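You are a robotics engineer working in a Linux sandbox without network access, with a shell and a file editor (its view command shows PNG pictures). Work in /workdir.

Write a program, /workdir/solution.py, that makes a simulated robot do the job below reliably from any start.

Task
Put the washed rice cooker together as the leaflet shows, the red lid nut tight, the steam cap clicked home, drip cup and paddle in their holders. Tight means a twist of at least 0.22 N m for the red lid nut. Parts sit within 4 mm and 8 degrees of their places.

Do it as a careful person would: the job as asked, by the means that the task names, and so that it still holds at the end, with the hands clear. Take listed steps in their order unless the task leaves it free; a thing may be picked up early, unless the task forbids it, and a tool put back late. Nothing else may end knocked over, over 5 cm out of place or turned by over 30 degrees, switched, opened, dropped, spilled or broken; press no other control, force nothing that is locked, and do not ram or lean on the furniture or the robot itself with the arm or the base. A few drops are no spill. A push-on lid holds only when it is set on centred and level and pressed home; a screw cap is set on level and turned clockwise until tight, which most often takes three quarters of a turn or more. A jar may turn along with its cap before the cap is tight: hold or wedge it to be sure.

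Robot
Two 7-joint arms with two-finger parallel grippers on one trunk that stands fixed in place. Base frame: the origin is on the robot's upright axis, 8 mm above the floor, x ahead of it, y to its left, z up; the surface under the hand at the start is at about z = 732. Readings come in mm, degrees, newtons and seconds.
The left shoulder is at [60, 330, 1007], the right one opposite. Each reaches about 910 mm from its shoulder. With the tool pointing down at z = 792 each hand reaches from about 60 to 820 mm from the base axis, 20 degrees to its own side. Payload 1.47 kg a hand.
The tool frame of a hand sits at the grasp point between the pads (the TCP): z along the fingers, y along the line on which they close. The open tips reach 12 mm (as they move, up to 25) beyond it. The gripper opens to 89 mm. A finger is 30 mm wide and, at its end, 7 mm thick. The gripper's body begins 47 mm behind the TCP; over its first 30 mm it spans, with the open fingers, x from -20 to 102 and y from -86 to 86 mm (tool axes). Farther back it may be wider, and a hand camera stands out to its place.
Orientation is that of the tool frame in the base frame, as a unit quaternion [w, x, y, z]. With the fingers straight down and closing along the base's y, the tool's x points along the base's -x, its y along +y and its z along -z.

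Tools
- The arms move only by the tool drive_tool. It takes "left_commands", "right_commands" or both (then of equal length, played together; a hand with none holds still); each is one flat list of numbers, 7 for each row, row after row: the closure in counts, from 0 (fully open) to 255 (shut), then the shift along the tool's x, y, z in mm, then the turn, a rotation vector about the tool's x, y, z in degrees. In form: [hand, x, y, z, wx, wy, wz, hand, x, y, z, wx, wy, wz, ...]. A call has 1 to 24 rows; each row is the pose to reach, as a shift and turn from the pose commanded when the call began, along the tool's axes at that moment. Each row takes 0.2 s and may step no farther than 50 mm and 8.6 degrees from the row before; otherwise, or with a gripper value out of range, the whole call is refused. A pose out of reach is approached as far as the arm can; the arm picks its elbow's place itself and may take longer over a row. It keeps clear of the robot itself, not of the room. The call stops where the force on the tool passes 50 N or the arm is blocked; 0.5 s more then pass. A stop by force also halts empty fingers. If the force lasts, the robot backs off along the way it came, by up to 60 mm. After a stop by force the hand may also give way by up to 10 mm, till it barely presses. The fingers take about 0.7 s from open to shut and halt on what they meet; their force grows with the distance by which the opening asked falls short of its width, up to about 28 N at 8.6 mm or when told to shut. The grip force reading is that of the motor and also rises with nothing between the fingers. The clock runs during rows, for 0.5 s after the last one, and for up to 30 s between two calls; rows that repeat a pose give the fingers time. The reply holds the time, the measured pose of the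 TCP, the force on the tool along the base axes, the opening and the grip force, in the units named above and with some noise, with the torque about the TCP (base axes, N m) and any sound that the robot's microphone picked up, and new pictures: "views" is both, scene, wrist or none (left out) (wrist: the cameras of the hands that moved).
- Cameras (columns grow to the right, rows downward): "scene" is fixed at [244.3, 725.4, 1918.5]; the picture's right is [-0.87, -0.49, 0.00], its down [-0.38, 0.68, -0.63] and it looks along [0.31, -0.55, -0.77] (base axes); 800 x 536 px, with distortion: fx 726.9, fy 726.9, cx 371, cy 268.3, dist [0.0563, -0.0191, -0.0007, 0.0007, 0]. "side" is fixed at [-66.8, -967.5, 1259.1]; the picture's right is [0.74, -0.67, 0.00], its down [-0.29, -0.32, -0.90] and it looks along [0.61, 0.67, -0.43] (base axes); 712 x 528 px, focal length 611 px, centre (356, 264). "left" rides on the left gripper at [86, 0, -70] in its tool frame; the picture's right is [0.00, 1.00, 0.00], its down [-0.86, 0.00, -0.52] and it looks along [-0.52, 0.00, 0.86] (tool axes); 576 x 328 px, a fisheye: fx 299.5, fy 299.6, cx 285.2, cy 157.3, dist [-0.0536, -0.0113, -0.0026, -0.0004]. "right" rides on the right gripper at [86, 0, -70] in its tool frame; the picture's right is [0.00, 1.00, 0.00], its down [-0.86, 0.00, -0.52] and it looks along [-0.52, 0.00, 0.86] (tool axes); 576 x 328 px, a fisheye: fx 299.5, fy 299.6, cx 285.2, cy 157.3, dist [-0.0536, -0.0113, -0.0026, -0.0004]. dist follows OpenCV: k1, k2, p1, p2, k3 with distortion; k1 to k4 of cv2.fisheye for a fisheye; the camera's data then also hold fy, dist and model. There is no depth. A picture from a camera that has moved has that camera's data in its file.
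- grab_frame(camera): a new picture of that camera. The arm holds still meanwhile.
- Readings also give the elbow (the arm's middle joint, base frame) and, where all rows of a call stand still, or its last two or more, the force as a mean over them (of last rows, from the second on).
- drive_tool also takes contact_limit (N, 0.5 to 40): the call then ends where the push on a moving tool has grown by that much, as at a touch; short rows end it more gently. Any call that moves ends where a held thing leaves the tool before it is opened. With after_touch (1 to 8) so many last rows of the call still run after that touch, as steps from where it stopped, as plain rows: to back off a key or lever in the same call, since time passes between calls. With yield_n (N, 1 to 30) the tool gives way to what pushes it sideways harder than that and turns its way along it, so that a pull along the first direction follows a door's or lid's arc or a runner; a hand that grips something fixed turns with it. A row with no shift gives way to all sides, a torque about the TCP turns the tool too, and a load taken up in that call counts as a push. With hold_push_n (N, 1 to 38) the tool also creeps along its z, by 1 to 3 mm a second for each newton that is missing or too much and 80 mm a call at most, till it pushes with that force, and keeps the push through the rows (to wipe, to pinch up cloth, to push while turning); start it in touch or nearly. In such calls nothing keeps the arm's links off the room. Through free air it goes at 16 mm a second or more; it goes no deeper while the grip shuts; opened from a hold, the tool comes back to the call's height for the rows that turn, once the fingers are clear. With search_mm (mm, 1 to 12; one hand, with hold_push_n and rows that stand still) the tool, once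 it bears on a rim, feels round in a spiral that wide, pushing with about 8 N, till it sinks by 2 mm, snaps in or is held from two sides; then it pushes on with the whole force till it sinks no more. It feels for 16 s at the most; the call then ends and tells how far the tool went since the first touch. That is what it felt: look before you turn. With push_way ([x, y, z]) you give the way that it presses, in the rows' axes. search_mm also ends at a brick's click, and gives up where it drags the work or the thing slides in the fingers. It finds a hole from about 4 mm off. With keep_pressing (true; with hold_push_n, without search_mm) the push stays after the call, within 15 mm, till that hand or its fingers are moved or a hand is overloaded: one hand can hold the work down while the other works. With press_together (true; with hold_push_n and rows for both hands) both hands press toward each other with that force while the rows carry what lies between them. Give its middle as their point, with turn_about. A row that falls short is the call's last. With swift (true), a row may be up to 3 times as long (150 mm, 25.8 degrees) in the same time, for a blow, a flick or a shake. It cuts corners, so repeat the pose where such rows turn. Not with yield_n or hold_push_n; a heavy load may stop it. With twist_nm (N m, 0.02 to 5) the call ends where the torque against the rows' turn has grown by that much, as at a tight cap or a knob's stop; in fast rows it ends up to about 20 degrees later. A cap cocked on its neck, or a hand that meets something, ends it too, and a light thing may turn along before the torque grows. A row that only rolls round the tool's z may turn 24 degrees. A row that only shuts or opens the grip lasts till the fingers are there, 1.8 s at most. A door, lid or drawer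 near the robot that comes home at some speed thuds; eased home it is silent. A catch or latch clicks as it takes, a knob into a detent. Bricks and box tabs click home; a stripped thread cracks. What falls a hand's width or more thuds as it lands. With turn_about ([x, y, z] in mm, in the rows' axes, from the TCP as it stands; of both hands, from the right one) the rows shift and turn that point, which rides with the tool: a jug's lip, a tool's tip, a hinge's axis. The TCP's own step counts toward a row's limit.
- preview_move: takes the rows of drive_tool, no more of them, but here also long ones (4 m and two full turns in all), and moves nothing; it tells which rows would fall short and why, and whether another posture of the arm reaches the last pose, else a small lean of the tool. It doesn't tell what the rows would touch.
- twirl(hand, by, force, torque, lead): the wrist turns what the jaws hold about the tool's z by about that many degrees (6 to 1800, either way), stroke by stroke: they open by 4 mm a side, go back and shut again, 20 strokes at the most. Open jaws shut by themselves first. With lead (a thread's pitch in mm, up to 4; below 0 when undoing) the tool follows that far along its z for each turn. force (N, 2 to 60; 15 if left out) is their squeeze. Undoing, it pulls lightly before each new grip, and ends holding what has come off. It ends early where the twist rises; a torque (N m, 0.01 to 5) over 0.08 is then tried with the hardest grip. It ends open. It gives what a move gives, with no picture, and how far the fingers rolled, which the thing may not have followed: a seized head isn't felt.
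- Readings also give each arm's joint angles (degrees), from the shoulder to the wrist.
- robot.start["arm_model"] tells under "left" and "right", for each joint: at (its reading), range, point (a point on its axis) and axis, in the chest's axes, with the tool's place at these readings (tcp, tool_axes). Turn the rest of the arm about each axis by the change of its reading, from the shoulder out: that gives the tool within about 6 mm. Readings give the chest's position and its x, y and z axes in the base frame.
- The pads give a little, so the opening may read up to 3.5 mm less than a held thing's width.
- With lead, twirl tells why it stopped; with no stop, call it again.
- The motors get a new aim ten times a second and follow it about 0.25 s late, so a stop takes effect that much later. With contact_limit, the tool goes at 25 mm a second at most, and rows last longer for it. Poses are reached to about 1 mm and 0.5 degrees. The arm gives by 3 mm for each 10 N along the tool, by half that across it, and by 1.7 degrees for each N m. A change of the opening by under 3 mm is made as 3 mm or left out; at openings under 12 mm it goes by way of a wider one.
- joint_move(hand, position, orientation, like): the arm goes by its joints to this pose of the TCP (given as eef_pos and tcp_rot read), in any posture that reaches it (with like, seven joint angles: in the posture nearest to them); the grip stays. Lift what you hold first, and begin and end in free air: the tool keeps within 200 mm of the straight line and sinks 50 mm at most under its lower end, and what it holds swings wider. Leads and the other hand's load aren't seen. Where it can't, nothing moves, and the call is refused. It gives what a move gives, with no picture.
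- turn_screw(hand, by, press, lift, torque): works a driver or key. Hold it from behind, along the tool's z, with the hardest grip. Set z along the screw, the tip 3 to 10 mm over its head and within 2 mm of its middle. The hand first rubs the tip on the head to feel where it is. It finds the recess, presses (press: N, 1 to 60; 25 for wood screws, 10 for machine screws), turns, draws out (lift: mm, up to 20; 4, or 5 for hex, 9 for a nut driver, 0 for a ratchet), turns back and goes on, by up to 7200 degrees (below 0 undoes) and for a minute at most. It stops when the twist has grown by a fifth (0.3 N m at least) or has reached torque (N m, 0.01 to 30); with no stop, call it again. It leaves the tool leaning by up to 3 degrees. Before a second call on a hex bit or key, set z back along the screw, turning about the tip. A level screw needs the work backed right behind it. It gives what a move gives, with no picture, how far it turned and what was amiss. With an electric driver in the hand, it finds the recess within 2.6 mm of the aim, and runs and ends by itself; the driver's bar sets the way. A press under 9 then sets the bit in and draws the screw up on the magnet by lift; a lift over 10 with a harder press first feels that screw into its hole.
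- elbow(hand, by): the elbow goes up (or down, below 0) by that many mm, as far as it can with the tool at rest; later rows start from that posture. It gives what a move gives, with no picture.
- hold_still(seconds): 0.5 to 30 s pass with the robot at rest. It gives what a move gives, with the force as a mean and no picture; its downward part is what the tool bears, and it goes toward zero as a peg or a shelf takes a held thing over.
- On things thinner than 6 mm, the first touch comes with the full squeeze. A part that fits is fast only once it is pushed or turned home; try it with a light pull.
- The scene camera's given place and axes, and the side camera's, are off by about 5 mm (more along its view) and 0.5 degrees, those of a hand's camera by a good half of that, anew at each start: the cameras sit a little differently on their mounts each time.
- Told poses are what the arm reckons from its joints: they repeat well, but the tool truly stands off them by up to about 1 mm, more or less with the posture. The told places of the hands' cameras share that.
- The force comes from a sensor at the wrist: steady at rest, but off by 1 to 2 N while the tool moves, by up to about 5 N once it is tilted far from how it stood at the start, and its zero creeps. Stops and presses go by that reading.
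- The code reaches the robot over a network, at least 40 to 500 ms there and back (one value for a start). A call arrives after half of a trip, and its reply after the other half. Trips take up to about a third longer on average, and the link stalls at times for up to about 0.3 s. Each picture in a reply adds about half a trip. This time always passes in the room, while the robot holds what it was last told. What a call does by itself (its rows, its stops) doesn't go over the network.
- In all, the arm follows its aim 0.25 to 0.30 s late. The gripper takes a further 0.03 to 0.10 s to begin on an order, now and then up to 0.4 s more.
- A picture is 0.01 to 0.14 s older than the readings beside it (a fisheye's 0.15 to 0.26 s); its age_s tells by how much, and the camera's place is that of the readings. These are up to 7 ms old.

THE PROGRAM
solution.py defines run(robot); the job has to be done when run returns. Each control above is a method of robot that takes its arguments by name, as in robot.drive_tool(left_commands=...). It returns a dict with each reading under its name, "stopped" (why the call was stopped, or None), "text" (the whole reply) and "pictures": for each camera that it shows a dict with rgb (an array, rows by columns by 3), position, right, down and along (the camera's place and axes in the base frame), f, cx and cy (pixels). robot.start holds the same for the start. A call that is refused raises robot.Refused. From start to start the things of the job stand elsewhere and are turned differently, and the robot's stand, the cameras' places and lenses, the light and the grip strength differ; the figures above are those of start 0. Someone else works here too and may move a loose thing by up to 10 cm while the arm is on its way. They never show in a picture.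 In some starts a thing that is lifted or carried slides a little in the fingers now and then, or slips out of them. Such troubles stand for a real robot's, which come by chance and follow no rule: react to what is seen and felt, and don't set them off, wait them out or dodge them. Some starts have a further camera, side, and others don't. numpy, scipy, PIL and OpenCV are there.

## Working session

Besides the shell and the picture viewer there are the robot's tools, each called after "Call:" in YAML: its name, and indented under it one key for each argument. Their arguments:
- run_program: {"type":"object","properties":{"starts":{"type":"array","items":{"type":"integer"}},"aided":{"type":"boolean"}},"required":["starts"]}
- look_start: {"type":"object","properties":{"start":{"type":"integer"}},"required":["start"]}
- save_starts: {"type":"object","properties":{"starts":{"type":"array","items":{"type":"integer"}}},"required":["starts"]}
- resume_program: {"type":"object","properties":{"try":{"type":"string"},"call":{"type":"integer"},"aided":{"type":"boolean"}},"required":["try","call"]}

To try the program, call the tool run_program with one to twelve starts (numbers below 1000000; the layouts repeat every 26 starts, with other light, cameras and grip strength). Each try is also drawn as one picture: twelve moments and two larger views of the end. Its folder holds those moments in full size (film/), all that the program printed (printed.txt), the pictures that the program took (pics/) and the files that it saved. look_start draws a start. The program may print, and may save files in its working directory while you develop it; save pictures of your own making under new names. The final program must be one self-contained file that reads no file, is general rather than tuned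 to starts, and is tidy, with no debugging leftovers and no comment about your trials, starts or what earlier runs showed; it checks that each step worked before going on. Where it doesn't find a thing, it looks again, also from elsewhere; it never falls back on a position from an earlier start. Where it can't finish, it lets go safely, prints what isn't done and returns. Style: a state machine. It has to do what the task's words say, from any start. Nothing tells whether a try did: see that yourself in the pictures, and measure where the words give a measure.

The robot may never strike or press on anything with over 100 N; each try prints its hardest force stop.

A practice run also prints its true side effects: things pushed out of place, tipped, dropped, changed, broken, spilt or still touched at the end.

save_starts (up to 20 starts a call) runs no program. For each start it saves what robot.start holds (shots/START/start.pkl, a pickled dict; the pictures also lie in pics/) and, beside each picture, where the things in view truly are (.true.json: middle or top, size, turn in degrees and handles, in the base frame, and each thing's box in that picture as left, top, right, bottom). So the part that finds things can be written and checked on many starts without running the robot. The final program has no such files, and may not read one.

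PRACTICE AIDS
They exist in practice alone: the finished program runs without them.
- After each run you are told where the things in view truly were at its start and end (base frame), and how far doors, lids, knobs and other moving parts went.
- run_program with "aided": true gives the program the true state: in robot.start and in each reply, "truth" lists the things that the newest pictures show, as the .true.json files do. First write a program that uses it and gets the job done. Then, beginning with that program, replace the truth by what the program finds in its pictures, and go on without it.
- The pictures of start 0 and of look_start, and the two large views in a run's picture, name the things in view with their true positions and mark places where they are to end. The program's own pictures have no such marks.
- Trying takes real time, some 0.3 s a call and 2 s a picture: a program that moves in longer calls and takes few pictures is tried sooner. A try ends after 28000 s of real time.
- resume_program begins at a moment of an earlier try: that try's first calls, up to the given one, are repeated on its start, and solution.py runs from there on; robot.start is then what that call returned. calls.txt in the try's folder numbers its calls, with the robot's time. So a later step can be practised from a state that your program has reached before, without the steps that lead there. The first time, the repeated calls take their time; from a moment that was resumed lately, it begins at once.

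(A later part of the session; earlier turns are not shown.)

```bash
cd /workdir; cat src/e_plan.py
```

```text
# ---------------------------------------------------------------- planning

DETOUR = 5


@dataclass
class Grip:
    """The hand's pose in the frame of the part that it holds."""
    pose: np.ndarray
    hold: Hold
    cost: float

    @property
    def opening(self):
        return self.hold.width + self.hold.play


@dataclass
class Stance:
    """An arm's posture with which it has a grip on a part that lies at pose."""
    pose: np.ndarray
    joints: np.ndarray
    cost: float


@dataclass
class Move:
    side: str
    grip: Grip
    pick: Stance
    put: Stance
    final: bool = False

    @property
    def cost(self):
        return self.grip.cost + self.pick.cost + self.put.cost


def grips_of(part):
    grips = []
    for hold in part.holds:
        for heading, lean in itertools.product(hold.headings, hold.leans):
            hand, tip = tool(heading, lean), tip_reach(hold.width)
            bite = apply(hand, (-13 * np.clip(lean / 40, -1, 1), 0, tip - max(abs(lean) - 50, 0) * .35))
            bite[2] = apply(hand, [(-15, 0, tip), (15, 0, tip)])[:, 2].min()
            skew = 0 if hold.cost < ASKEW else abs(wrap(2 * heading)) / 2
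            pose = inv(hold.rest) @ shifted(hand, hold.point - bite)
            grips.append(Grip(pose, hold, hold.cost + (lean / 45) ** 2 + skew / 15))
    return grips


def way_off(hand):
    """The steepest way in which a hand can leave a grip, sliding along its pads."""
    return unit(UP - hand[2, 1] * hand[:3, 1])


class Planner:
    """Chooses grips, resting spots and ways for the arms."""

    def __init__(self, world, chains):
        self.world, self.chains = world, chains
        self.area = None

    def arm_gap(self, side, poses, joints, opening, skip=(), extra=None, slim=1):
        """Room round hand and forearm in each pose; that round the fingers is counted slim times."""
        tools, points, _ = self.chains[side].forward(joints)
        spheres = hand_spheres(opening)
        centres = spheres[:, :3] @ poses[:, :3, :3].transpose(0, 2, 1) + poses[:, None, :3, 3]
        forearm = np.linspace(points[:, 5], points[:, 3], 5, axis=1) + (poses - tools)[:, None, :3, 3]
        centres, radii = np.concatenate([centres, forearm], 1), np.r_[spheres[:, 3], [55] * 5]
        gap = np.minimum(self.world.gap(centres, skip, extra), centres[..., 2] - self.world.table) - radii
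        return (gap * np.where(radii < 7, slim, 1)).min(1)

    def stances(self, name, side, grip, poses, rise=50):
        """For each of the poses, the best way to have this grip on the part there and to lift it by rise."""
        turns, chain = KIT[name].turns, self.chains[side]
        options = (np.array(poses)[:, None] @ np.array([spin(turn) for turn in turns])).reshape(-1, 4, 4)
        hands = options @ grip.pose
        joints, cost = np.zeros((len(options), 7)), np.full(len(options), np.inf)
        near = (hands[:, 2, 2] < .05) & (norm(hands[:, :3, 3] - 247 * hands[:, :3, 2] - chain.shoulder) < 720) \
            & (abs(hands[:, 2, 1]) < np.where(abs(options[:, 2, 2]) < .2, .2, .6))
        if near.any():
            joints[near], cost[near] = chain.solve(hands[near], rise=rise)
        found = []
        for pose, rows in zip(poses, np.arange(len(options)).reshape(len(poses), -1)):
            some = rows[np.isfinite(cost[rows])]
            if len(some):
                gap = self.arm_gap(side, hands[some], joints[some], grip.opening, extra={name: pose}, slim=3)
                cost[some] += np.where(gap > 1, 4 / np.maximum(gap, 1), np.inf) + 3 * abs(hands[some, 2, 1])
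            best = rows[cost[rows].argmin()]
            found.append(Stance(options[best], joints[best], cost[best]))
        return found

    def viewpoints(self, place, distance):
        """(side, pose, joints) from which a hand's camera has the place in the middle of its picture."""
        found = []
        for side, chain in sorted(self.chains.items(), key=lambda item: norm(place - item[1].shoulder)):
            hands = np.array([tool(bearing(place - chain.shoulder) + aside, lean)
                              for aside, lean in ((0, 22), (45, 55), (-45, 55), (0, 38), (0, 55), (0, 5), (0, 68))])
            hands[:, :3, 3] = place - hands[:, :3, :3] @ (CAMERA_AT + distance * CAMERA_ALONG)
            joints, strain = chain.solve(hands)
            usable = np.isfinite(strain) & (self.arm_gap(side, hands, joints, OPEN) > 30)
            found += [(side, hands[i], joints[i]) for i in np.flatnonzero(usable)]
        return found if len(found) > 2 or distance > 450 else found + self.viewpoints(place, distance + 70)

    def poke(self, place, side):
        """(side, pose, point of the tool) with which shut fingers best press down on place; side is preferred."""
        options = []
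        for (name, chain), lean in itertools.product(self.chains.items(), (0, 20, 35, 50)):
            tip = vec(-15 * (lean > 0), 0, tip_reach(0))
            hands = np.array([tool(bearing(place - chain.shoulder) + aside, lean) for aside in (0, 30, -30, 60, -60)])
            hands[:, :3, 3] = place - hands[:, :3, :3] @ tip
            joints, strain = chain.solve(hands, rise=40)
            gap = self.arm_gap(name, hands, joints, 0, ('cap',), slim=3)
            cost = strain + np.where(gap > 6, 10 / np.maximum(gap, 6), np.inf) + lean / 100 + 2 * (name != side)
            options.append((cost.min(), name, hands[cost.argmin()], tip))
        return min(options, key=lambda option: option[0])[1:]

    def free_spots(self, name):
        """Poses in which the part can rest on the table, within reach of both arms and no more upset than it is."""
        part, spots, chosen = KIT[name], [], []
        rests = [rest for i, rest in enumerate(part.rests) if not i or tilt_of(rest) < tilt_of(self.world.poses[name]) + 15]
        attitudes = [spin(heading) @ rest for rest in rests
                     for heading in ((0,) if part.turns == ROUND and tilt_of(rest) % 180 < 1 else range(0, 360, 30))]
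        places = itertools.product(range(400, 720, 40), range(-440, 441, 40))
        for place in sorted(places, key=lambda place: math.dist(place, (520, 0))):
            if len(chosen) < 8 and all(math.dist(place, other) > 110 for other in chosen):
                for pose in frame((*place, self.world.table)) @ attitudes:
                    points = apply(pose, part.hull)
                    if self.world.gap(np.vstack([points, points.mean(0)]), (name,)).min() > 30 and self.on_table(points):
                        spots.append(pose)
                        chosen += [place] * (place not in chosen)
        return spots

    def on_table(self, points):
        return all(cv2.pointPolygonTest(self.area, (x, y), False) >= 0 for x, y, _ in points)

    def mark_table(self):
        """Whatever lies between the things as they were found is table."""
        feet = [apply(pose, KIT[name].solids[0].outline()) for name, pose in self.world.poses.items()]
        self.area = cv2.convexHull(np.vstack(feet)[:, :2].astype(np.float32))

    def next_move(self, name, goal, failed):
        """The move that takes the part to goal or, where no grip suits both ends, to a resting spot on the way there.

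        The grips of the failed moves are avoided.
        """
        part, moves = KIT[name], []
        for side, grip in itertools.product(self.chains, grips_of(part)):
            grip.cost += sum(side == move.side and np.allclose(grip.pose, move.grip.pose) for move in failed) ** 2 / 2
            moves.append(Move(side, grip, *self.stances(name, side, grip, [self.world.poses[name]]),
                              *self.stances(name, side, grip, [goal], part.entry + part.sag), final=True))
            moves[-1].put.cost += 0 if grip.hold.seats else np.inf
        best = min(moves, key=lambda move: move.cost)
        spots = self.free_spots(name) if best.cost > DETOUR else []
        if spots:
            best = self.by_way_of(name, moves, spots)
        if not np.isfinite(best.cost):
            raise Trouble('no grip found for the %s' % part.label)
        return best

    def by_way_of(self, name, moves, spots):
        """The first of the cheapest series of moves, where the grip may be changed at any of the spots."""
        upset = tilt_of(self.world.poses[name]) + 15
        moves = sorted(moves, key=lambda move: move.grip.cost + move.pick.cost)[:8] \
            + sorted(moves, key=lambda move: move.grip.cost + move.put.cost)[:8] \
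            + [move for move in moves if move.grip.hold.cost < ASKEW and 45 < tilt_of(move.grip.hold.rest) < upset]
        stances = [self.stances(name, move.side, move.grip, spots) + [move.put] for move in moves]
        costs = np.array([[stance.cost for stance in row] for row in stances])
        grips, to_go = vec(*(move.grip.cost for move in moves)), np.r_[[np.inf] * len(spots), 0]
        for _ in range(3):
            to_go[:-1] = DETOUR / 2 + (costs[:, :-1].T + grips + (costs + to_go).min(1)).min(1)
        totals = (costs + to_go).T + grips + [move.pick.cost for move in moves]
        spot, way = np.unravel_index(totals.argmin(), totals.shape)
        if spot == len(spots) or not np.isfinite(totals.min()):
            return moves[way]
        return Move(moves[way].side, moves[way].grip, moves[way].pick, stances[way][spot])

    def way_out(self, name, move):
        """A move that ends the given one on a free spot of the table."""
        spots = self.free_spots(name)
        puts = self.stances(name, move.side, move.grip, spots) if spots else []
        put = min(puts, key=lambda stance: stance.cost, default=move.pick)
        return Move(move.side, move.grip, move.pick, put if np.isfinite(put.cost) else move.pick)

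    def route(self, arm, goal, joints, load, gentle):
        """Waypoints (pose, joints) of a low way to goal that keeps the arm and its load (name, pose in hand) clear.

        A gentle way rises and falls in straight lines, so its waypoints have the joints of the pose under them.
        """
        chain, start, end = arm.chain, (arm.aim, arm.joints), (goal, joints)
        skip = load[:1] if load else ()

        def room(poses, postures):
            gap = self.arm_gap(arm.side, poses, postures, min(arm.width, OPEN), skip)
            if load:
                points = np.array([apply(pose @ load[1], KIT[load[0]].hull) for pose in poses])
                gap = np.minimum(gap, np.minimum(self.world.gap(points, skip), points[..., 2] - self.world.table).min(1))
            return gap

        def raised(pose, seed):
            """The pose itself and some above it, drawn towards the shoulder where they are out of reach."""
            inward = unit((chain.shoulder - pose[:3, 3]) * (1, 1, 0))
            found = [(0, pose, seed)]
            for rise in (40, 90, 140, 200, 270):
                poses = [shifted(pose, rise * UP + back * inward) for back in (0, 12, 30, 60, 110)]
                postures, strain = chain.solve(poses, found[-1][2])
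                found += [(rise, poses[i], postures[i]) for i in np.flatnonzero(np.isfinite(strain))[:1]]
            return [(rise, (pose, seed if gentle else posture)) for rise, pose, posture in found]

        ends = room(*map(np.array, zip(start, end)))
        pairs = sorted(itertools.product(raised(*start), raised(*end)),
                       key=lambda pair: sum(rise + 30 * (rise > 0) for rise, _ in pair))
        for margin, slope in ((min(KIT[load[0]].sag, 45) if load else 22, .25), (15, .1), (6, .05)):
            for (rise, out), (fall, over) in pairs:
                way = [start] + [out] * (rise > 0) + [over] * (fall > 0) + [end]
                poses, postures = map(np.concatenate, zip(*(
                    chain.between(a, b, np.linspace(0, 1, 6 + int(np.abs(b[1] - a[1]).max() / 2)))
                    for a, b in zip(way, way[1:]))))
                needed = np.minimum(ends[0] - 4 + slope * norm((poses - poses[0])[:, :2, 3]),
                                    ends[1] - 4 + slope * norm((poses - poses[-1])[:, :2, 3]))
                if (room(poses, postures) > np.minimum(needed, margin)).all():
                    return way
        raise Trouble('no clear way for the %s arm' % arm.side)
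```

```bash
cd /workdir; cat src/f_job.py
```

```text
# ---------------------------------------------------------------- the job

ATTEMPTS = 8
FAR, NEAR = 360, 230
TIGHT = .31
PITCH = 1.25
STROKE = 240
NUT_OPENING = 55
OFF_CENTRE = 2.4
OVERVIEW = {'left': [(140, 45), (140, 20), (400, 20), (400, 45)],
            'right': [(-180, 45), (-180, 20), (-480, 20), (-480, 45)]}
TABLE_TOUR = [(x, y) for y in (-660, -420, -180, 60, 300, 540) for x in (500, 800)]
PECKS = sorted(grid((3.9, 1.3), (3.9, 1.3), 0, 0, 0, 0), key=lambda peck: math.hypot(*peck))
TWISTS = [(0, 0, 0, 0, 0, angle) for angle in (.8, -.8, 1.6, -1.6)]
PROUD = {'nut': 4.5, 'cap': 1.5}
RECENTRE = {'gasket': 'insert', 'weight': 'lid', 'cup': 'lid'}


class Job:
    """The state machine. Each state is a method that returns the next state."""

    def __init__(self, robot):
        self.robot = robot
        self.arms = {side: Arm(robot, side) for side in ('left', 'right')}
        self.arm = self.arms['left']
        self.world = World()
        self.planner = Planner(self.world, {side: arm.chain for side, arm in self.arms.items()})
        self.mounts = {}
        self.todo, self.done, self.on_block = list(ORDER), [], set(ON_BLOCK)
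        self.failures, self.failed_moves = 0, []
        self.move = self.held = self.goal = self.rounds = self.creep = None

    def run(self):
        state = self.survey
        while state:
            try:
                state = state()
            except (Trouble, self.robot.Refused) as trouble:
                print('Trouble:', trouble)
                self.failures += 1
                state = self.recover if self.failures < ATTEMPTS + 3 else None
        if self.todo:
            print('Not done:', ', '.join(KIT[name].label for name in self.todo))

    @property
    def name(self):
        return self.todo[0]

    @property
    def part(self):
        return KIT[self.name]

    # ------------------------------------------------------------ states: finding things

    def survey(self):
        """Looks over the whole table with both hands."""
        views = []
        for side, arm in self.arms.items():
            pictures = []
            for y, lean in OVERVIEW[side]:
                self.travel(arm, shifted(tool(0, lean), (500 + 4 * lean, y, 1080)))
                pictures.append((arm.picture(), arm.pose))
            self.mounts[side], _ = camera_mount(pictures)
            views += [View(picture, hand, arm.width, self.mounts[side]) for picture, hand in pictures]
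        self.world.take_stock(views)
        return self.look_again

    def look_again(self):
        """Takes closer looks for as long as something is missing."""
        for first in range(0, len(TABLE_TOUR), 2):
            if self.world.poses.keys() < KIT.keys():
                self.world.take_stock([view for place in TABLE_TOUR[first:first + 2]
                                       for view in self.looks_at(vec(*place, self.world.table), 2)])
        missing = [KIT[name].label for name in KIT if name not in self.world.poses]
        if missing:
            print('Not found:', ', '.join(missing))
            return self.finish
        self.planner.mark_table()
        return self.plan

    def search(self):
        """Looks for a part that is not where it was: first round its last place, then all over the table."""
        world, name = self.world, self.name
        last = vec(*world.poses[name][:2, 3], world.table)
        world.poses[name] = frame(last)
        tour = sorted((vec(*place, world.table) for place in TABLE_TOUR), key=lambda place: norm(place - last))
        for place in [last] + tour:
            views = list(self.looks_at(place, 3))
            world.follow('body', self.done, views)
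            world.follow('block', self.on_block, views)
            if self.seen_at(shifted(world.seat_of(name), PROUD.get(name, 0) * UP), views):
                return self.inspect if name in self.done else self.secure
            if name in self.on_block and self.seen_at(world.poses['block'] @ self.part.on_block, views):
                return self.plan
            pose, merit = world.find_fallen(name, views, place, 230)
            if merit > SURE - .1 and len(self.part.rests) > 1:
                centre = self.part.centre(pose)
                pose, merit = world.find_fallen(name, list(self.looks_at(centre, 3, NEAR)), centre, 35)
            if merit > SURE:
                world.poses[name] = pose
                return self.plan
        print('Not found:', self.part.label)
        return self.finish

    # ------------------------------------------------------------ states: moving a part

    def plan(self):
        if not self.todo:
            return self.finish
        self.move = self.planner.next_move(self.name, self.world.seat_of(self.name), self.failed_moves)
        self.use(self.move.side)
        return self.approach

    def approach(self):
        """Hovers over the part and sees exactly where it is."""
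        arm, pick = self.arm, self.move.pick
        hand = pick.pose @ self.move.grip.pose
        hovers = [shifted(hand, 45 * way_off(hand) - back * hand[:3, 2]) for back in (25, 0)]
        arm.fingers(OPEN)
        self.travel(arm, hovers[np.isinf(arm.chain.solve(hovers, pick.joints)[1]).argmin()], pick.joints)
        pose, share = self.world.track(self.name, [self.look()], pick.pose, ON_TABLE, self.part.level(pick.pose))
        if share < .4:
            raise Trouble('the %s is not where it was' % self.part.label)
        self.world.poses[self.name] = pose
        return self.grasp

    def grasp(self):
        arm, grip, pose = self.arm, self.move.grip, self.world.poses[self.name]
        hand, hold = pose @ grip.pose, grip.hold
        up, feel = way_off(hand), hold.touch is not None and tilt_of(pose @ inv(hold.rest)) < 5
        arm.fingers(grip.opening)
        arm.reach(shifted(hand, 32 * up), PAD)
        if arm.sink(shifted(hand, 3 * feel * up), 4, up=up):
            if (arm.pose - hand)[:3, 3] @ up > 3 + 3 * feel:
                raise Trouble('the fingers met something on their way to the %s' % self.part.label)
            arm.nudge(1.5 * up)
        elif not feel:
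            arm.settle(hand, PAD)
        if feel:
            arm.sink(shifted(hand, -5 * UP), 3, 1)
            arm.nudge(hold.touch * UP)
        arm.fingers(0)
        if not (-4.5 < arm.width - hold.width < 3 if hold.seats else 5 < arm.width < grip.opening - 3):
            raise Trouble('the fingers did not close on the %s' % self.part.label)
        self.held = inv(arm.pose) @ pose
        for either in self.arms.values():
            either.heard = ''
        return self.recentre if self.name in self.done else self.lift

    def lift(self):
        self.arm.nudge(50 * way_off(self.arm.pose), 4)
        self.check_hold()
        return self.carry

    def carry(self):
        part, move = self.part, self.move
        self.goal = move.put.pose
        self.rounds = [PECKS[:1], PECKS[:1] + TWISTS * bool(part.points_at) + PECKS[1:9], PECKS[:1] + PECKS[9:21]]
        self.travel(self.arm, self.hand_for(self.goal, part.entry + part.sag if move.final else 30), move.put.joints)
        self.check_hold()
        self.on_block.discard(self.name)
        return self.align if move.final else self.set_down

    def set_down(self):
        """Rests the part on the table."""
        if not self.arm.sink(self.hand_for(self.goal, 4), 3):
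            self.arm.sink(self.hand_for(self.goal, -30), 3, 1.5)
        self.check_hold()
        self.world.poses[self.name] = shifted(self.goal, (self.arm.pose @ self.held - self.goal)[:3, 3] * (1, 1, 0))
        self.let_go()
        return self.plan if self.failures < ATTEMPTS else self.finish

    def align(self):
        """Sees the part and its seat in one picture, and brings the part over the seat."""
        arm, world = self.arm, self.world
        for _ in range(4):
            view = self.look()
            self.see_held(view)
            self.see_cooker(view, self.part.host)
            seats = world.seat_of(self.name) @ np.array([spin(turn) for turn in self.part.turns])
            self.goal = seats[norm(turn_of(inv(world.poses[self.name]) @ seats)).argmin()]
            if self.part.turns == ROUND:
                self.goal = frame(self.goal[:3, 3], (0, 0, bearing(world.poses[self.name][:3, 0])))
            hover = self.hand_for(self.goal, np.clip(self.height(), self.part.entry + 14, self.part.entry + 30))
            if norm((hover - arm.pose)[:3, 3]) < 5 and norm(turn_of(inv(hover) @ arm.pose)) < 3:
                break
            arm.glide(hover, 5, 2)
            arm.check_way()
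        return self.lower

    def lower(self):
        """Lowers the part into its seat. Where it stays on the rim, looks anew and feels round a few times."""
        arm, entry, proud = self.arm, self.part.entry, PROUD.get(self.name, 0)
        above = entry + 4
        for peck in self.rounds.pop(0):
            goal = varied(self.goal, [peck])[0]
            arm.reach(self.hand_for(goal, above), self.held[:3, 3])
            landed = any(arm.sink(self.hand_for(goal, depth), 3, stride) for depth, stride in
                         ((entry - 4, 2), (proud + 3, 4), (proud - 12, 1.2)) if depth < self.height())
            if proud + 2 < self.height() < entry - 2.5:
                arm.sink(self.hand_for(goal, -10), 7, 1.5)
            self.check_hold()
            if landed and self.height() < proud + 3.5:
                return self.release
            if not landed:
                break
            above = self.height() + 3
        arm.nudge(max(entry + 14 - self.height(), 8) * UP, 5)
        if not self.rounds:
            raise Trouble('the %s does not go into its seat' % self.part.label)
        return self.align

    def recentre(self):
        """Slides a part that has crept aside back onto the cooker's axis."""
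        self.goal = shifted(self.world.poses[self.name], self.creep)
        self.arm.reach(self.hand_for(self.goal, 0), self.held[:3, 3])
        self.world.poses[self.name] = self.goal
        self.let_go()
        return self.inspect

    def release(self):
        if self.name == 'paddle':
            self.lean_paddle()
        self.world.poses[self.name] = shifted(self.goal, PROUD.get(self.name, 0) * UP)
        self.let_go()
        return self.check

    def check(self):
        """Sees whether the part sits where it should."""
        views = itertools.chain([self.look()], self.looks_at(self.part.centre(self.goal), 2, NEAR))
        if not any(self.see_cooker(view, self.name) for view in views):
            raise Trouble('the %s is not in its seat' % self.part.label)
        return self.secure

    def secure(self):
        return {'nut': self.take_nut, 'cap': self.press_cap}.get(self.name, self.advance)

    def advance(self):
        print('The %s is in place.' % self.part.label)
        self.done.append(self.todo.pop(0))
        self.failures, self.failed_moves = 0, []
        if self.done[-1] in RECENTRE:
            self.todo.insert(0, RECENTRE[self.done[-1]])
            return self.inspect
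        return self.plan

    def inspect(self):
        """Sees from above whether a part with play is still on the cooker's axis."""
        poses = self.world.poses
        for view in self.looks_at(KIT['body'].centre(poses['body']), 1, 310):
            self.see_cooker(view, self.name)
        self.creep = (poses['body'] - poses[self.name])[:3, 3] * (1, 1, 0)
        if norm(self.creep) > OFF_CENTRE and self.failures < 2:
            self.failures += 1
        else:
            self.todo.pop(0)
            self.failures = 0
        return self.plan

    # ------------------------------------------------------------ states: nut and cap

    def take_nut(self):
        """Sets the nearer hand round the nut. It comes in leaning, which needs less reach than upright."""
        nut = self.world.poses['nut'][:3, 3]
        self.use(min(self.arms, key=lambda side: norm(nut - self.arms[side].chain.shoulder)))
        arm = self.arm
        arm.fingers(NUT_OPENING)
        self.travel(arm, self.at_nut(nut + 35 * UP, 12))
        arm.reach(self.at_nut(nut + 26 * UP, 8), PAD)
        if arm.sink(self.at_nut(nut, 8), 4):
            raise Trouble('the fingers met something on their way to the nut')
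        arm.glide(self.at_nut(nut, 0))
        return self.run_down

    def run_down(self):
        """Turns the nut in long strokes until it meets resistance."""
        for _ in range(10):
            self.regrip_nut(STROKE / 2)
            if not self.arm.screw(STROKE, 10, PITCH, twist_nm=.15):
                return self.tighten
        raise Trouble('the nut does not take')

    def tighten(self):
        """Turns the nut in small steps until the wrist reads enough torque."""
        arm = self.arm
        idle = self.regrip_nut(0)
        for _ in range(40):
            arm.screw(2, 10, PITCH)
            if arm.torque[2] - idle > TIGHT:
                return self.leave_nut
        return self.run_down

    def leave_nut(self):
        arm, poses = self.arm, self.world.poses
        arm.fingers(NUT_OPENING)
        nut = vec(*arm.aim[:2, 3], self.world.seat_of('nut')[2, 3])
        arm.screw(turn_of(inv(arm.aim) @ self.at_nut(nut, 0))[2], 23)
        arm.glide(self.at_nut(nut + 30 * UP, 10), 10)
        arm.glide(self.at_nut(nut + 60 * UP, 25))
        poses['nut'] = frame(nut)
        view = self.look()
        self.see_cooker(view, 'lid')
        self.see_cooker(view, 'nut')
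        return self.advance

    def press_cap(self):
        """Presses the cap with the shut fingertips, ever harder, until it is heard to snap."""
        top = apply(self.world.poses['cap'], 26 * UP)
        side, hand, tip = self.planner.poke(top, self.arm.side)
        self.use(side)
        arm = self.arm
        arm.fingers(0)
        self.travel(arm, shifted(hand, 35 * UP))
        arm.reach(shifted(hand, 6 * UP), tip)
        idle = arm.force
        arm.sink(shifted(hand, -10 * UP), 4, 2)
        for _ in range(18):
            load = arm.force - idle
            if self.snapped() or load[2] > 42 or not arm.nudge(load * (.5, .5, 0) - 3.5 * UP):
                break
        arm.glide(shifted(hand, 35 * UP), 10)
        if not self.snapped():
            raise Trouble('the steam cap did not click')
        self.world.poses['cap'] = self.world.seat_of('cap')
        return self.advance

    # ------------------------------------------------------------ states: trouble and end

    def recover(self):
        """Frees the hand after trouble, and goes on to look for the part."""
        arm = self.arm
        self.failed_moves += [self.move] * bool(self.move)
        if self.held is not None:
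            self.world.poses[self.name] = arm.pose @ self.held
            if arm.width > 3:
                return self.put_aside
        self.held = None
        if arm.closure == 255:
            arm.fingers(max(self.move.grip.opening, arm.width + 10))
        arm.nudge(45 * UP, 10)
        if not self.todo or self.failures >= ATTEMPTS:
            return self.finish
        return self.survey if self.planner.area is None else self.search

    def put_aside(self):
        """Takes the part to a free spot; as a last resort, sets it down on what is under it."""
        if self.failures > ATTEMPTS:
            self.goal = frame((*self.world.poses[self.name][:2, 3], self.world.table))
            return self.set_down
        self.move = self.planner.way_out(self.name, self.move)
        self.arm.nudge(10 * UP, 5)
        return self.carry

    def finish(self):
        for arm in self.arms.values():
            self.park(arm)

    # ------------------------------------------------------------ helpers

    def travel(self, arm, goal, seed=None):
        """Takes the arm to goal. A load is ferried gently, unless the wrist would pass through its straight posture."""
        joints, strain = arm.chain.solve([goal], seed)
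        if not np.isfinite(strain[0]):
            raise Trouble('a pose is out of the %s arm\'s reach' % arm.side)
        load = (self.name, self.held) if self.held is not None and arm is self.arm else None
        gentle = bool(load) and min(arm.joints[5], joints[0, 5]) > STRAIGHT_WRIST
        way = self.planner.route(arm, goal, joints[0], load, gentle)
        for start, end in zip(way, way[1:]):
            if gentle:
                arm.ferry(start, end)
            else:
                arm.swing(*end)

    def park(self, arm):
        outward = np.sign(arm.chain.shoulder[1])
        goal = shifted(tool(20 * outward, 20), (400, 460 * outward, 1080))
        if norm((goal - arm.pose)[:3, 3]) > 10:
            self.travel(arm, goal)

    def use(self, side):
        """Makes this the working arm, with the other one out of its way."""
        for arm in self.arms.values():
            if arm.side != side:
                self.park(arm)
        self.arm = self.arms[side]

    def look(self):
        return View(self.arm.picture(), self.arm.pose, self.arm.width, self.mounts[self.arm.side])

    def looks_at(self, place, count, distance=FAR):
        """Yields up to count views of the place from above, each from elsewhere."""
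        for side, pose, joints in self.planner.viewpoints(place, distance)[:count]:
            self.use(side)
            self.travel(self.arm, pose, joints)
            self.arm.fingers(OPEN)
            yield self.look()

    def seen_at(self, pose, views, name=None, least=.62):
        """Tells whether the views show the part about at pose; if so, notes where."""
        name = name or self.name
        pose, share = self.world.track(name, views, pose, LEANING if name == 'paddle' else IN_PLACE) if views else (0, 0)
        if share > least:
            self.world.poses[name] = pose
        return share > least

    def see_cooker(self, view, name):
        """Places the cooker as this view sees it, then one of its parts on it; tells whether that part was seen."""
        poses = self.world.poses
        before = poses['body']
        if self.seen_at(before, [view], 'body', .5):
            self.world.move(self.done, poses['body'] @ inv(before))
        return name == 'body' or self.seen_at(poses[name], [view], name, .5)

    def see_held(self, view):
        """Sees how the part sits in the fingers; it may have slid down, drooped or swivelled."""
        world, prior = self.world, view.hand @ self.held
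        pose, share = world.track(self.name, [view], prior, IN_HAND, inv(self.held) @ frame(PAD))
        pivot = inv(prior) @ frame(apply(view.hand, PAD), (0, 0, bearing(view.hand[:3, 1]) - 90))
        droop = abs(self.held[1, 3]) > 30 and (18, 6)
        for doubtful, middle, spans in ((.8, -9, (0, 0, (6, 4), droop, 0, 0)),
                                        (.5, 14, (not droop and (10, 10), 0, (28, 14), droop, (24, 12), 0))):
            if share < doubtful:
                guesses = varied(shifted(prior, middle * UP), grid(*spans), pivot)
                slid, better = world.hunt(self.name, [view], guesses, SLID, pivot, 14)
                pose, share = (slid, better) if better > share + .2 else (pose, share)
        if share < .42:
            raise Trouble('the %s does not sit in the fingers as it should' % self.part.label)
        self.held, world.poses[self.name] = inv(view.hand) @ pose, pose

    def snapped(self):
        return any('snap' in arm.heard for arm in self.arms.values())

    def hand_for(self, pose, above):
        return shifted(pose, above * UP) @ inv(self.held)

    def height(self):
        """How far the held part is above its goal."""
        return (self.arm.pose @ self.held - self.goal)[2, 3]

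    def check_hold(self):
        if self.arm.width < 3:
            raise Trouble('the %s slipped out of the fingers' % self.part.label)

    def let_go(self):
        self.arm.fingers(self.move.grip.opening)
        self.held = None
        self.arm.nudge(48 * UP, 10)

    def lean_paddle(self):
        """Stands the paddle against its holder's outer wall, foot first, so that it has no room to tip over."""
        arm, outward = self.arm, -self.world.poses['body'][:3, 1]
        arm.nudge(2.5 * UP)
        swivel = frame(PAD, 4 * np.cross(outward, UP) @ arm.aim[:3, :3]) @ frame(-PAD)
        arm.glide(shifted(arm.aim @ swivel, 4.5 * outward), 1)
        self.goal = shifted(self.goal, 2.5 * outward)
        arm.nudge(-3 * UP, 1.5)

    def at_nut(self, foot, lean):
        """The hand's pose with its pads beside a nut that stands at foot."""
        hand = shifted(tool(bearing(foot - self.arm.chain.shoulder), lean), foot + 14 * UP)
        return hand @ frame(-PAD)

    def regrip_nut(self, back):
        """Opens, unwinds the wrist by whole flats to about back and shuts; gives the open hand's torque reading."""
        arm = self.arm
        arm.fingers(NUT_OPENING)
        arm.screw(-60 * round((arm.chain.roll_sense * arm.joints[6] + back) / 60), 23)
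        place = (*self.world.poses['body'][:2, 3], self.world.seat_of('nut')[2, 3] + 30)
        arm.reach(shifted(tool(bearing(arm.pose[:3, 0]), 0), place), PAD)
        idle = arm.torque[2]
        arm.fingers(0)
        if abs(arm.width - KIT['nut'].holds[0].width) > 5:
            raise Trouble('the fingers did not close on the nut')
        return idle


def run(robot):
    Job(robot).run()
```

```bash
cd /workdir; sed -n 68,100p src/c_vision.py; cat dev/hook.py dev/mk.sh; cat dev/pics.py; cat dev/rp.py dev/z.py
```

```text
        along = normals[:, None, ::-1] * (-1, 1)
        profile = sum(cv2.remap(self.light, (line + k * along).astype(np.float32), None, cv2.INTER_CUBIC)
                      for k in (-1.2, 0, 1.2)).clip(0) / 3
        slope = norm(profile[:, 2:] - profile[:, :-2])
        shade = np.log(profile ** (1 / 2.2) + .08)
        contrast = norm(shade[:, 4:] - shade[:, :-4])
        before, here, after = slope[:, :-2], slope[:, 1:-1], slope[:, 2:]
        free = self.lookup(self.clear, line) > 0
        peak = (here >= before) & (here > after) & (contrast > .07) & free[:, 4:] & free[:, :-4]
        merit = peak * np.sqrt(contrast) * np.exp(-.8 * (steps[2:-2] / reach) ** 2)
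        offset = steps[2:-2] + .25 * (before - after) / np.minimum(before - 2 * here + after, -1e-9)
        best = np.arange(len(pixels)), merit.argmax(1)
        return np.where(peak[best], offset[best], np.nan)


def agreement(views, edges, poses):
    """For each pose, how well the edges (one array for each view) lie on edges of the pictures."""
    total, seen = np.zeros(len(poses)), np.zeros(len(poses))
    for view, lines in zip(views, edges):
        pixels, normals = view.trace(poses, lines)
        grain, clear = view.lookup(view.grain, pixels), view.lookup(view.clear, pixels)
        x, y = normals[..., 0], normals[..., 1]
        total += (clear * (grain[..., 0] * (x * x - y * y) + grain[..., 1] * 2 * x * y)).sum(1)
        seen += clear.sum(1)
    return total / np.maximum(seen, .6 * max(map(len, edges)) + 1)


def varied(pose, changes, pivot=frame()):
    """The pose shifted and turned by each row (x, y, z, turn about x, y, z) of changes, in its frame pivot."""
    changes = np.array(changes, float)
    steps = np.tile(np.eye(4), (len(changes), 1, 1))
    steps[:, :3, :3], steps[:, :3, 3] = rotation(changes[:, 3:]), changes[:, :3]
    return pose @ pivot @ steps @ inv(pivot)

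# ================= dev hook
import pickle as _pk, time as _time, sys as _sys, traceback as _tb
np.set_printoptions(precision=1, suppress=True, linewidth=220)
_NAMES={'body':'rice cooker body','pot':'inner pot','insert':'steaming insert','gasket':'grey sealing gasket','plate':'steel pressure plate','lid':'cream lid shell','nut':'red lid nut','cap':'black steam cap','pin':'red float pin','weight':'pressure weight','paddle':'rice paddle','cup':'drip cup','block':'draining block'}
_SHORT={v:k for k,v in _NAMES.items()}
_MID={'body':(-8.5,2.5,74.5),'plate':(9.5,0,26.5),'pot':(0,0,56),'insert':(0,0,31),'gasket':(0,0,7),'lid':(0,0,20),'nut':(0,0,12),'cap':(0,0,13),'pin':(0,0,15),'weight':(0,0,13),'paddle':(0,0,82.5),'cup':(0,0,24),'block':(0,0,21)}
class _Rec:
    def __init__(s, robot, save=True):
        s.r=robot; s.Refused=robot.Refused; s.start=robot.start; s.n=0; s.T={}; s.t=0; s.fresh=set()
        s.f=open('log.pkl','wb') if save else None; s.dump(('start',{},dict(robot.start))); s.truth(robot.start)
    def dump(s,x):
        if s.f: _pk.dump(x,s.f); s.f.flush()
    def truth(s,r):
        if 'truth' in r and r.get('pictures'):
            s.fresh={_SHORT.get(t['name']) for t in r['truth']}; s.T.update({_SHORT[t['name']]:t for t in r['truth'] if t['name'] in _SHORT})
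    def __getattr__(s,k):
        def f(**kw):
            try: r=getattr(s.r,k)(**kw)
            except s.Refused as e: s.dump((k,kw,str(e))); print('    REFUSED',k,str(e)[:150]); raise
            s.n+=1; s.dump((k,kw,dict(r))); s.truth(r); s.t=r.get('time',s.t)
            side=kw.get('hand') or ('left' if 'left_commands' in kw else 'right')
            if k in('drive_tool','joint_move'):
                o={a:b for a,b in kw.items() if a in('contact_limit','twist_nm','yield_n','hold_push_n')}
                c=kw.get(side+'_commands')
                print('      .%d'%s.n,side[0],np.array(c[-7:]) if c else 'J %s'%np.round(r[side+'_joint angles']).astype(int),o or '',np.array(r[side+'_eef_pos']),'F',np.array(r[side+'_contact_force']),'T%.2f'%r[side+'_wrist_torque'][2],'w',r[side+'_width'],(r['stopped'] or '')[:70],*[l for l in r['text'].splitlines() if 'heard' in l])
            return r
        return f
def _err(n,pose):
    t=_R.T.get(n)
    if t is None or pose is None: return '-' if pose is None else '@%s'%pose[:3,3]
    per=360/len(KIT[n].turns); e=apply(pose,_MID[n])-t['centre']
    return 'err %s yaw %.1f tilt %.1f/%d%s'%(e,((bearing(pose[:3,0])-t['yaw']-90+per/2)%per-per/2)*(per>20),tilt_of(pose),t['tilt'],'' if n in _R.fresh else ' stale')
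def _patch():
    tr,fi=World.track,World.find
    def track(s,n,views,prior,spread,pivot=frame()):
        p,sh=tr(s,n,views,prior,spread,pivot); d=inv(prior@pivot)@p@pivot
        print('   track',_sys._getframe(1).f_code.co_name,n,'%.2f'%sh,'d',d[:3,3],turn_of(d),_err(n,p),'| prior',_err(n,prior)); _LOG.append((_R.n,_sys._getframe(1).f_code.co_name,n,views,prior,spread,pivot,p,sh,dict(s.poses),dict(_R.T),set(_R.fresh))) if _KEEP else 0
        return p,sh
    def find(s,n,*a,**k):
        p,m=fi(s,n,*a,**k); (m>0) and print('   find',n,'%.2f'%m,_err(n,p)); return p,m
    fp,hu=World.find_propped,World.hunt
    def find_propped(s,n,*a,**k):
        p,m=fp(s,n,*a,**k); print('   find',n,'%.2f'%m,_err(n,p),'propped'); return p,m
    def hunt(s,n,*a,**k):
        p,m=hu(s,n,*a,**k); (_sys._getframe(1).f_code.co_name in('see_held','follow')) and print('   hunt',n,'%.2f'%m,_err(n,p)); return p,m
    World.find_propped,World.hunt=find_propped,hunt
    World.track,World.find=track,find
    import inspect
    for k in _STATES:
        def wrap_(k,f):
            def g(s,*a):
                print('==',k,s.todo[:1],'call',_R.n,'t %.0f'%_R.t,'cpu %.0f'%_time.process_time())
                r=f(s,*a)
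                if k=='plan' and s.todo and s.move: m=s.move; print('   move',m.side,'final' if m.final else 'relay','w',m.grip.hold.width,'lean %.0f'%((180-tilt_of(m.grip.pose))*np.sign(m.grip.pose[2,0]+1e-6)),'cost %.1f'%m.cost,m.pick.joints.round(),m.put.joints.round())
                return r
            return g
        if hasattr(Job,k): setattr(Job,k,wrap_(k,getattr(Job,k)))
_STATES='survey take_nut advance look_again plan approach search grasp carry set_down align lower tighten run_down centre click press release check inspect recover put_back give_up finish recentre press_cap leave_nut put_aside'.split()
def _inject():
    rng=np.random.default_rng(int(_R.start['left_eef_pos'][0]*10)+_SEED); carry=Job.carry; left=dict(_DROP)
    def c(s):
        mode=left.pop(s.name,None); arm=s.arm
        if mode=='tumble':
            p=(arm.pose@s.held)[:3,3]; sp=min(s.planner.free_spots(s.name),key=lambda q:norm(q[:3,3]-arm.chain.shoulder-(560,0,-270)))[:3,3]
            for k in range(60):
                h=shifted(tool(bearing(sp-arm.chain.shoulder)+rng.uniform(-80,80),75)@spin(rng.choice([-1,1])*rng.uniform(90,170)),sp+(0,0,100))
                if np.isfinite(arm.chain.solve([h])[1][0]): break
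            s.travel(arm,h); arm.fingers(70); arm.fingers(0); s.check_hold()
        if mode=='slip':
            ferry,swing=arm.ferry,arm.swing
            def f(a,b):
                if norm((a[0]-b[0])[:2,3])<100: return ferry(a,b)
                del arm.ferry; t=rng.uniform(.1,1); print('   INJECT at %.2f'%t)
                P,J=arm.chain.between(a,b,np.array([t])); ferry(a,(P[0],J[0])); arm.fingers(arm.width+12); arm.fingers(0); s.check_hold()
            arm.ferry=f
        return carry(s)
    Job.carry=c
_DROP={}; _SEED=0; _PRE=False
_LOG=[]; _KEEP=False; _ONLY=None
def run(robot, save=True):
    global _R,_J
    if 'arm_model' not in robot.start: robot.start['arm_model']=ARM_MODEL
    _R=_Rec(robot,save); _inject(); _patch(); _J=Job(_R)
    if _ONLY: _J.todo=list(_ONLY)
    if _PRE:
        mt=_J.planner.mark_table
        def stock(views):
            w=_J.world; w.table=_R.T['body']['foot_top_z'][0]; _R.grab_frame(camera='scene')
            for n,t in _R.T.items(): w.poses[n]=frame((*t['centre'][:2],t['foot_top_z'][0]),(0,0,t['yaw']+90))@frame(-vec(*_MID[n])*(1,1,0))
            if 'block' not in w.poses: w.poses['block']=w.poses['paddle']@inv(KIT['paddle'].on_block)
            _J.done=ORDER[:ORDER.index(_ONLY[0])]
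        _J.world.take_stock=stock
        def area(): _J.planner.area=np.float32([(450,-650),(880,-650),(880,400),(450,400)])
        _J.planner.mark_table=area
    try: _J.run()
    except Exception: print(_tb.format_exc())
    o=[]
    if _R.T:
        _R.grab_frame(camera='scene'); T=_R.T
        def seat(n): return frame() if n=='body' else seat(KIT[n].host)@KIT[n].seat
        B=frame(T['body']['centre'],(0,0,T['body']['yaw']+90))@frame(-vec(*_MID['body'])); B[2,3]=T['body']['foot_top_z'][0]
        for n in ORDER:
            e=norm(apply(inv(B),T[n]['centre'])-apply(seat(n),_MID[n]))
            if e>2.9 or T[n]['tilt']>3: o.append('%s %.1f/%d'%(n,e,T[n]['tilt']))
    print('END',_J.todo[:1],'t%.0f'%_R.t,*o)
    if save: print('-'*2600)
cd /workdir; cat src/a_geom.py src/b_kit.py src/d_arm.py src/c_vision.py src/e_plan.py src/f_job.py > solution.py
if [ "$1" != final ]; then cat dev/hook.py >> solution.py; echo "$1" >> solution.py; fi
python -c "import solution"
"""python pics.py run:call ... : the wrist pictures at or after these calls"""
from v import *
from log import calls
tiles=[]; Cs={}
for a in sys.argv[1:]:
    d,c=a.split(':'); d=d.replace('_','_start'); C=Cs.get(d) or calls(d); Cs={d:C}
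    C=[x for x in C if not isinstance(x[2],str)]
    i=next(i for i in range(int(c),len(C)) if C[i][0]=='grab_frame'); im=list(C[i][2]['pictures'].values())[0]['rgb']
    im=cv2.resize((255*(im/255.)**.8).astype(np.uint8),(576,328)); cv2.putText(im,'%s %d'%(d,i),(3,14),0,.5,(255,0,255)); tiles.append(im)
tile(tiles,min(3,len(tiles)) if len(tiles)!=4 else 2)
"""offline replay of a run with its own solution.py; gives the tracks made"""
import sys,io,contextlib,pickle,numpy as np,cv2
sys.path.insert(0,'/workdir/dev')
from log import calls
class Refused(Exception): pass
class Fake:
    Refused=Refused
    def __init__(s,C): s.C=C; s.i=0; s.start=C[0][2]
    def __getattr__(s,k):
        def f(**kw):
            s.i+=1; kk,_,r=s.C[s.i]
            if kk!=k: raise RuntimeError('diverged at %d'%s.i)
            if isinstance(r,str): raise Refused(r)
            return r
        return f
def replay(d):
    import types; m=types.ModuleType('sol'); sys.modules['sol']=m; g=m.__dict__
    exec(open(f'/workdir/runs/{d}/solution.py').read(),g); g['_KEEP']=True
    V=g['View']; oi=V.__init__
    def init(s,picture,hand,opening,mount): oi(s,picture,hand,opening,mount); s.args=(picture,hand,opening,mount)
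    V.__init__=init
    class L(list):
        def append(s,x): x=list(x); x[3]=[v.args for v in x[3]]; list.append(s,dict(zip('call state name views prior spread pivot pose share poses T fresh'.split(),x),run=d,table=g['_J'].world.table))
    g['_LOG']=L(); out=io.StringIO()
    with contextlib.redirect_stdout(out): g['run'](Fake(calls(d)),False)
    if 'diverged' in out.getvalue(): print(d,'diverged')
    return list(g['_LOG'])
def tracks(*pats):
    import os,glob; o=[]
    for d in sorted(x.split('/')[-1] for p in pats for x in glob.glob(f'/workdir/runs/{p}*')):
        f=f'/workdir/dev/cache/{d}.pkl'
        if not os.path.exists(f): pickle.dump(replay(d),open(f,'wb'))
        o+=pickle.load(open(f,'rb'))
    return o
"""python z.py runs state name [prior|pose|true|none]: zoomed tracks"""
from v import *
from rp import tracks
_MID={'body':(-8.5,2.5,74.5),'plate':(9.5,0,26.5),'pot':(0,0,56),'insert':(0,0,31),'gasket':(0,0,7),'lid':(0,0,20),'nut':(0,0,12),'cap':(0,0,13),'pin':(0,0,15),'weight':(0,0,13),'paddle':(0,0,82.5),'cup':(0,0,24),'block':(0,0,21)}
def mk(t):
    vs=[]
    for a in t['views']: v=View(*a); v.rgb=a[0]['rgb']; v.name=t['run'].replace('_start',':')+' %d'%t['call']; vs.append(v)
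    w=World(); w.poses=dict(t['poses']); w.table=t['table']; return vs,w
def err(t,p): return apply(p,_MID[t['name']])-t['T'][t['name']]['centre']
if __name__=='__main__':
    tiles=[]
    for t in tracks(*sys.argv[1].split(',')):
        if t['state'] in sys.argv[2] and t['name'] in sys.argv[3]:
            vs,w=mk(t); v=vs[0]; n=t['name']; p=t['prior']; sh=t['share']
            if sys.argv[4]=='pose': p,sh=w.track(n,vs,p,t['spread'],t['pivot'])
            if sys.argv[4]=='true': p=shifted(p,-err(t,p))
            tiles.append(zoom(v,apply(p,w.edges(n,p,[v])[0][:,:3]),380,'%.2f'%sh))
    tile(tiles[:12],min(4,len(tiles)))
```

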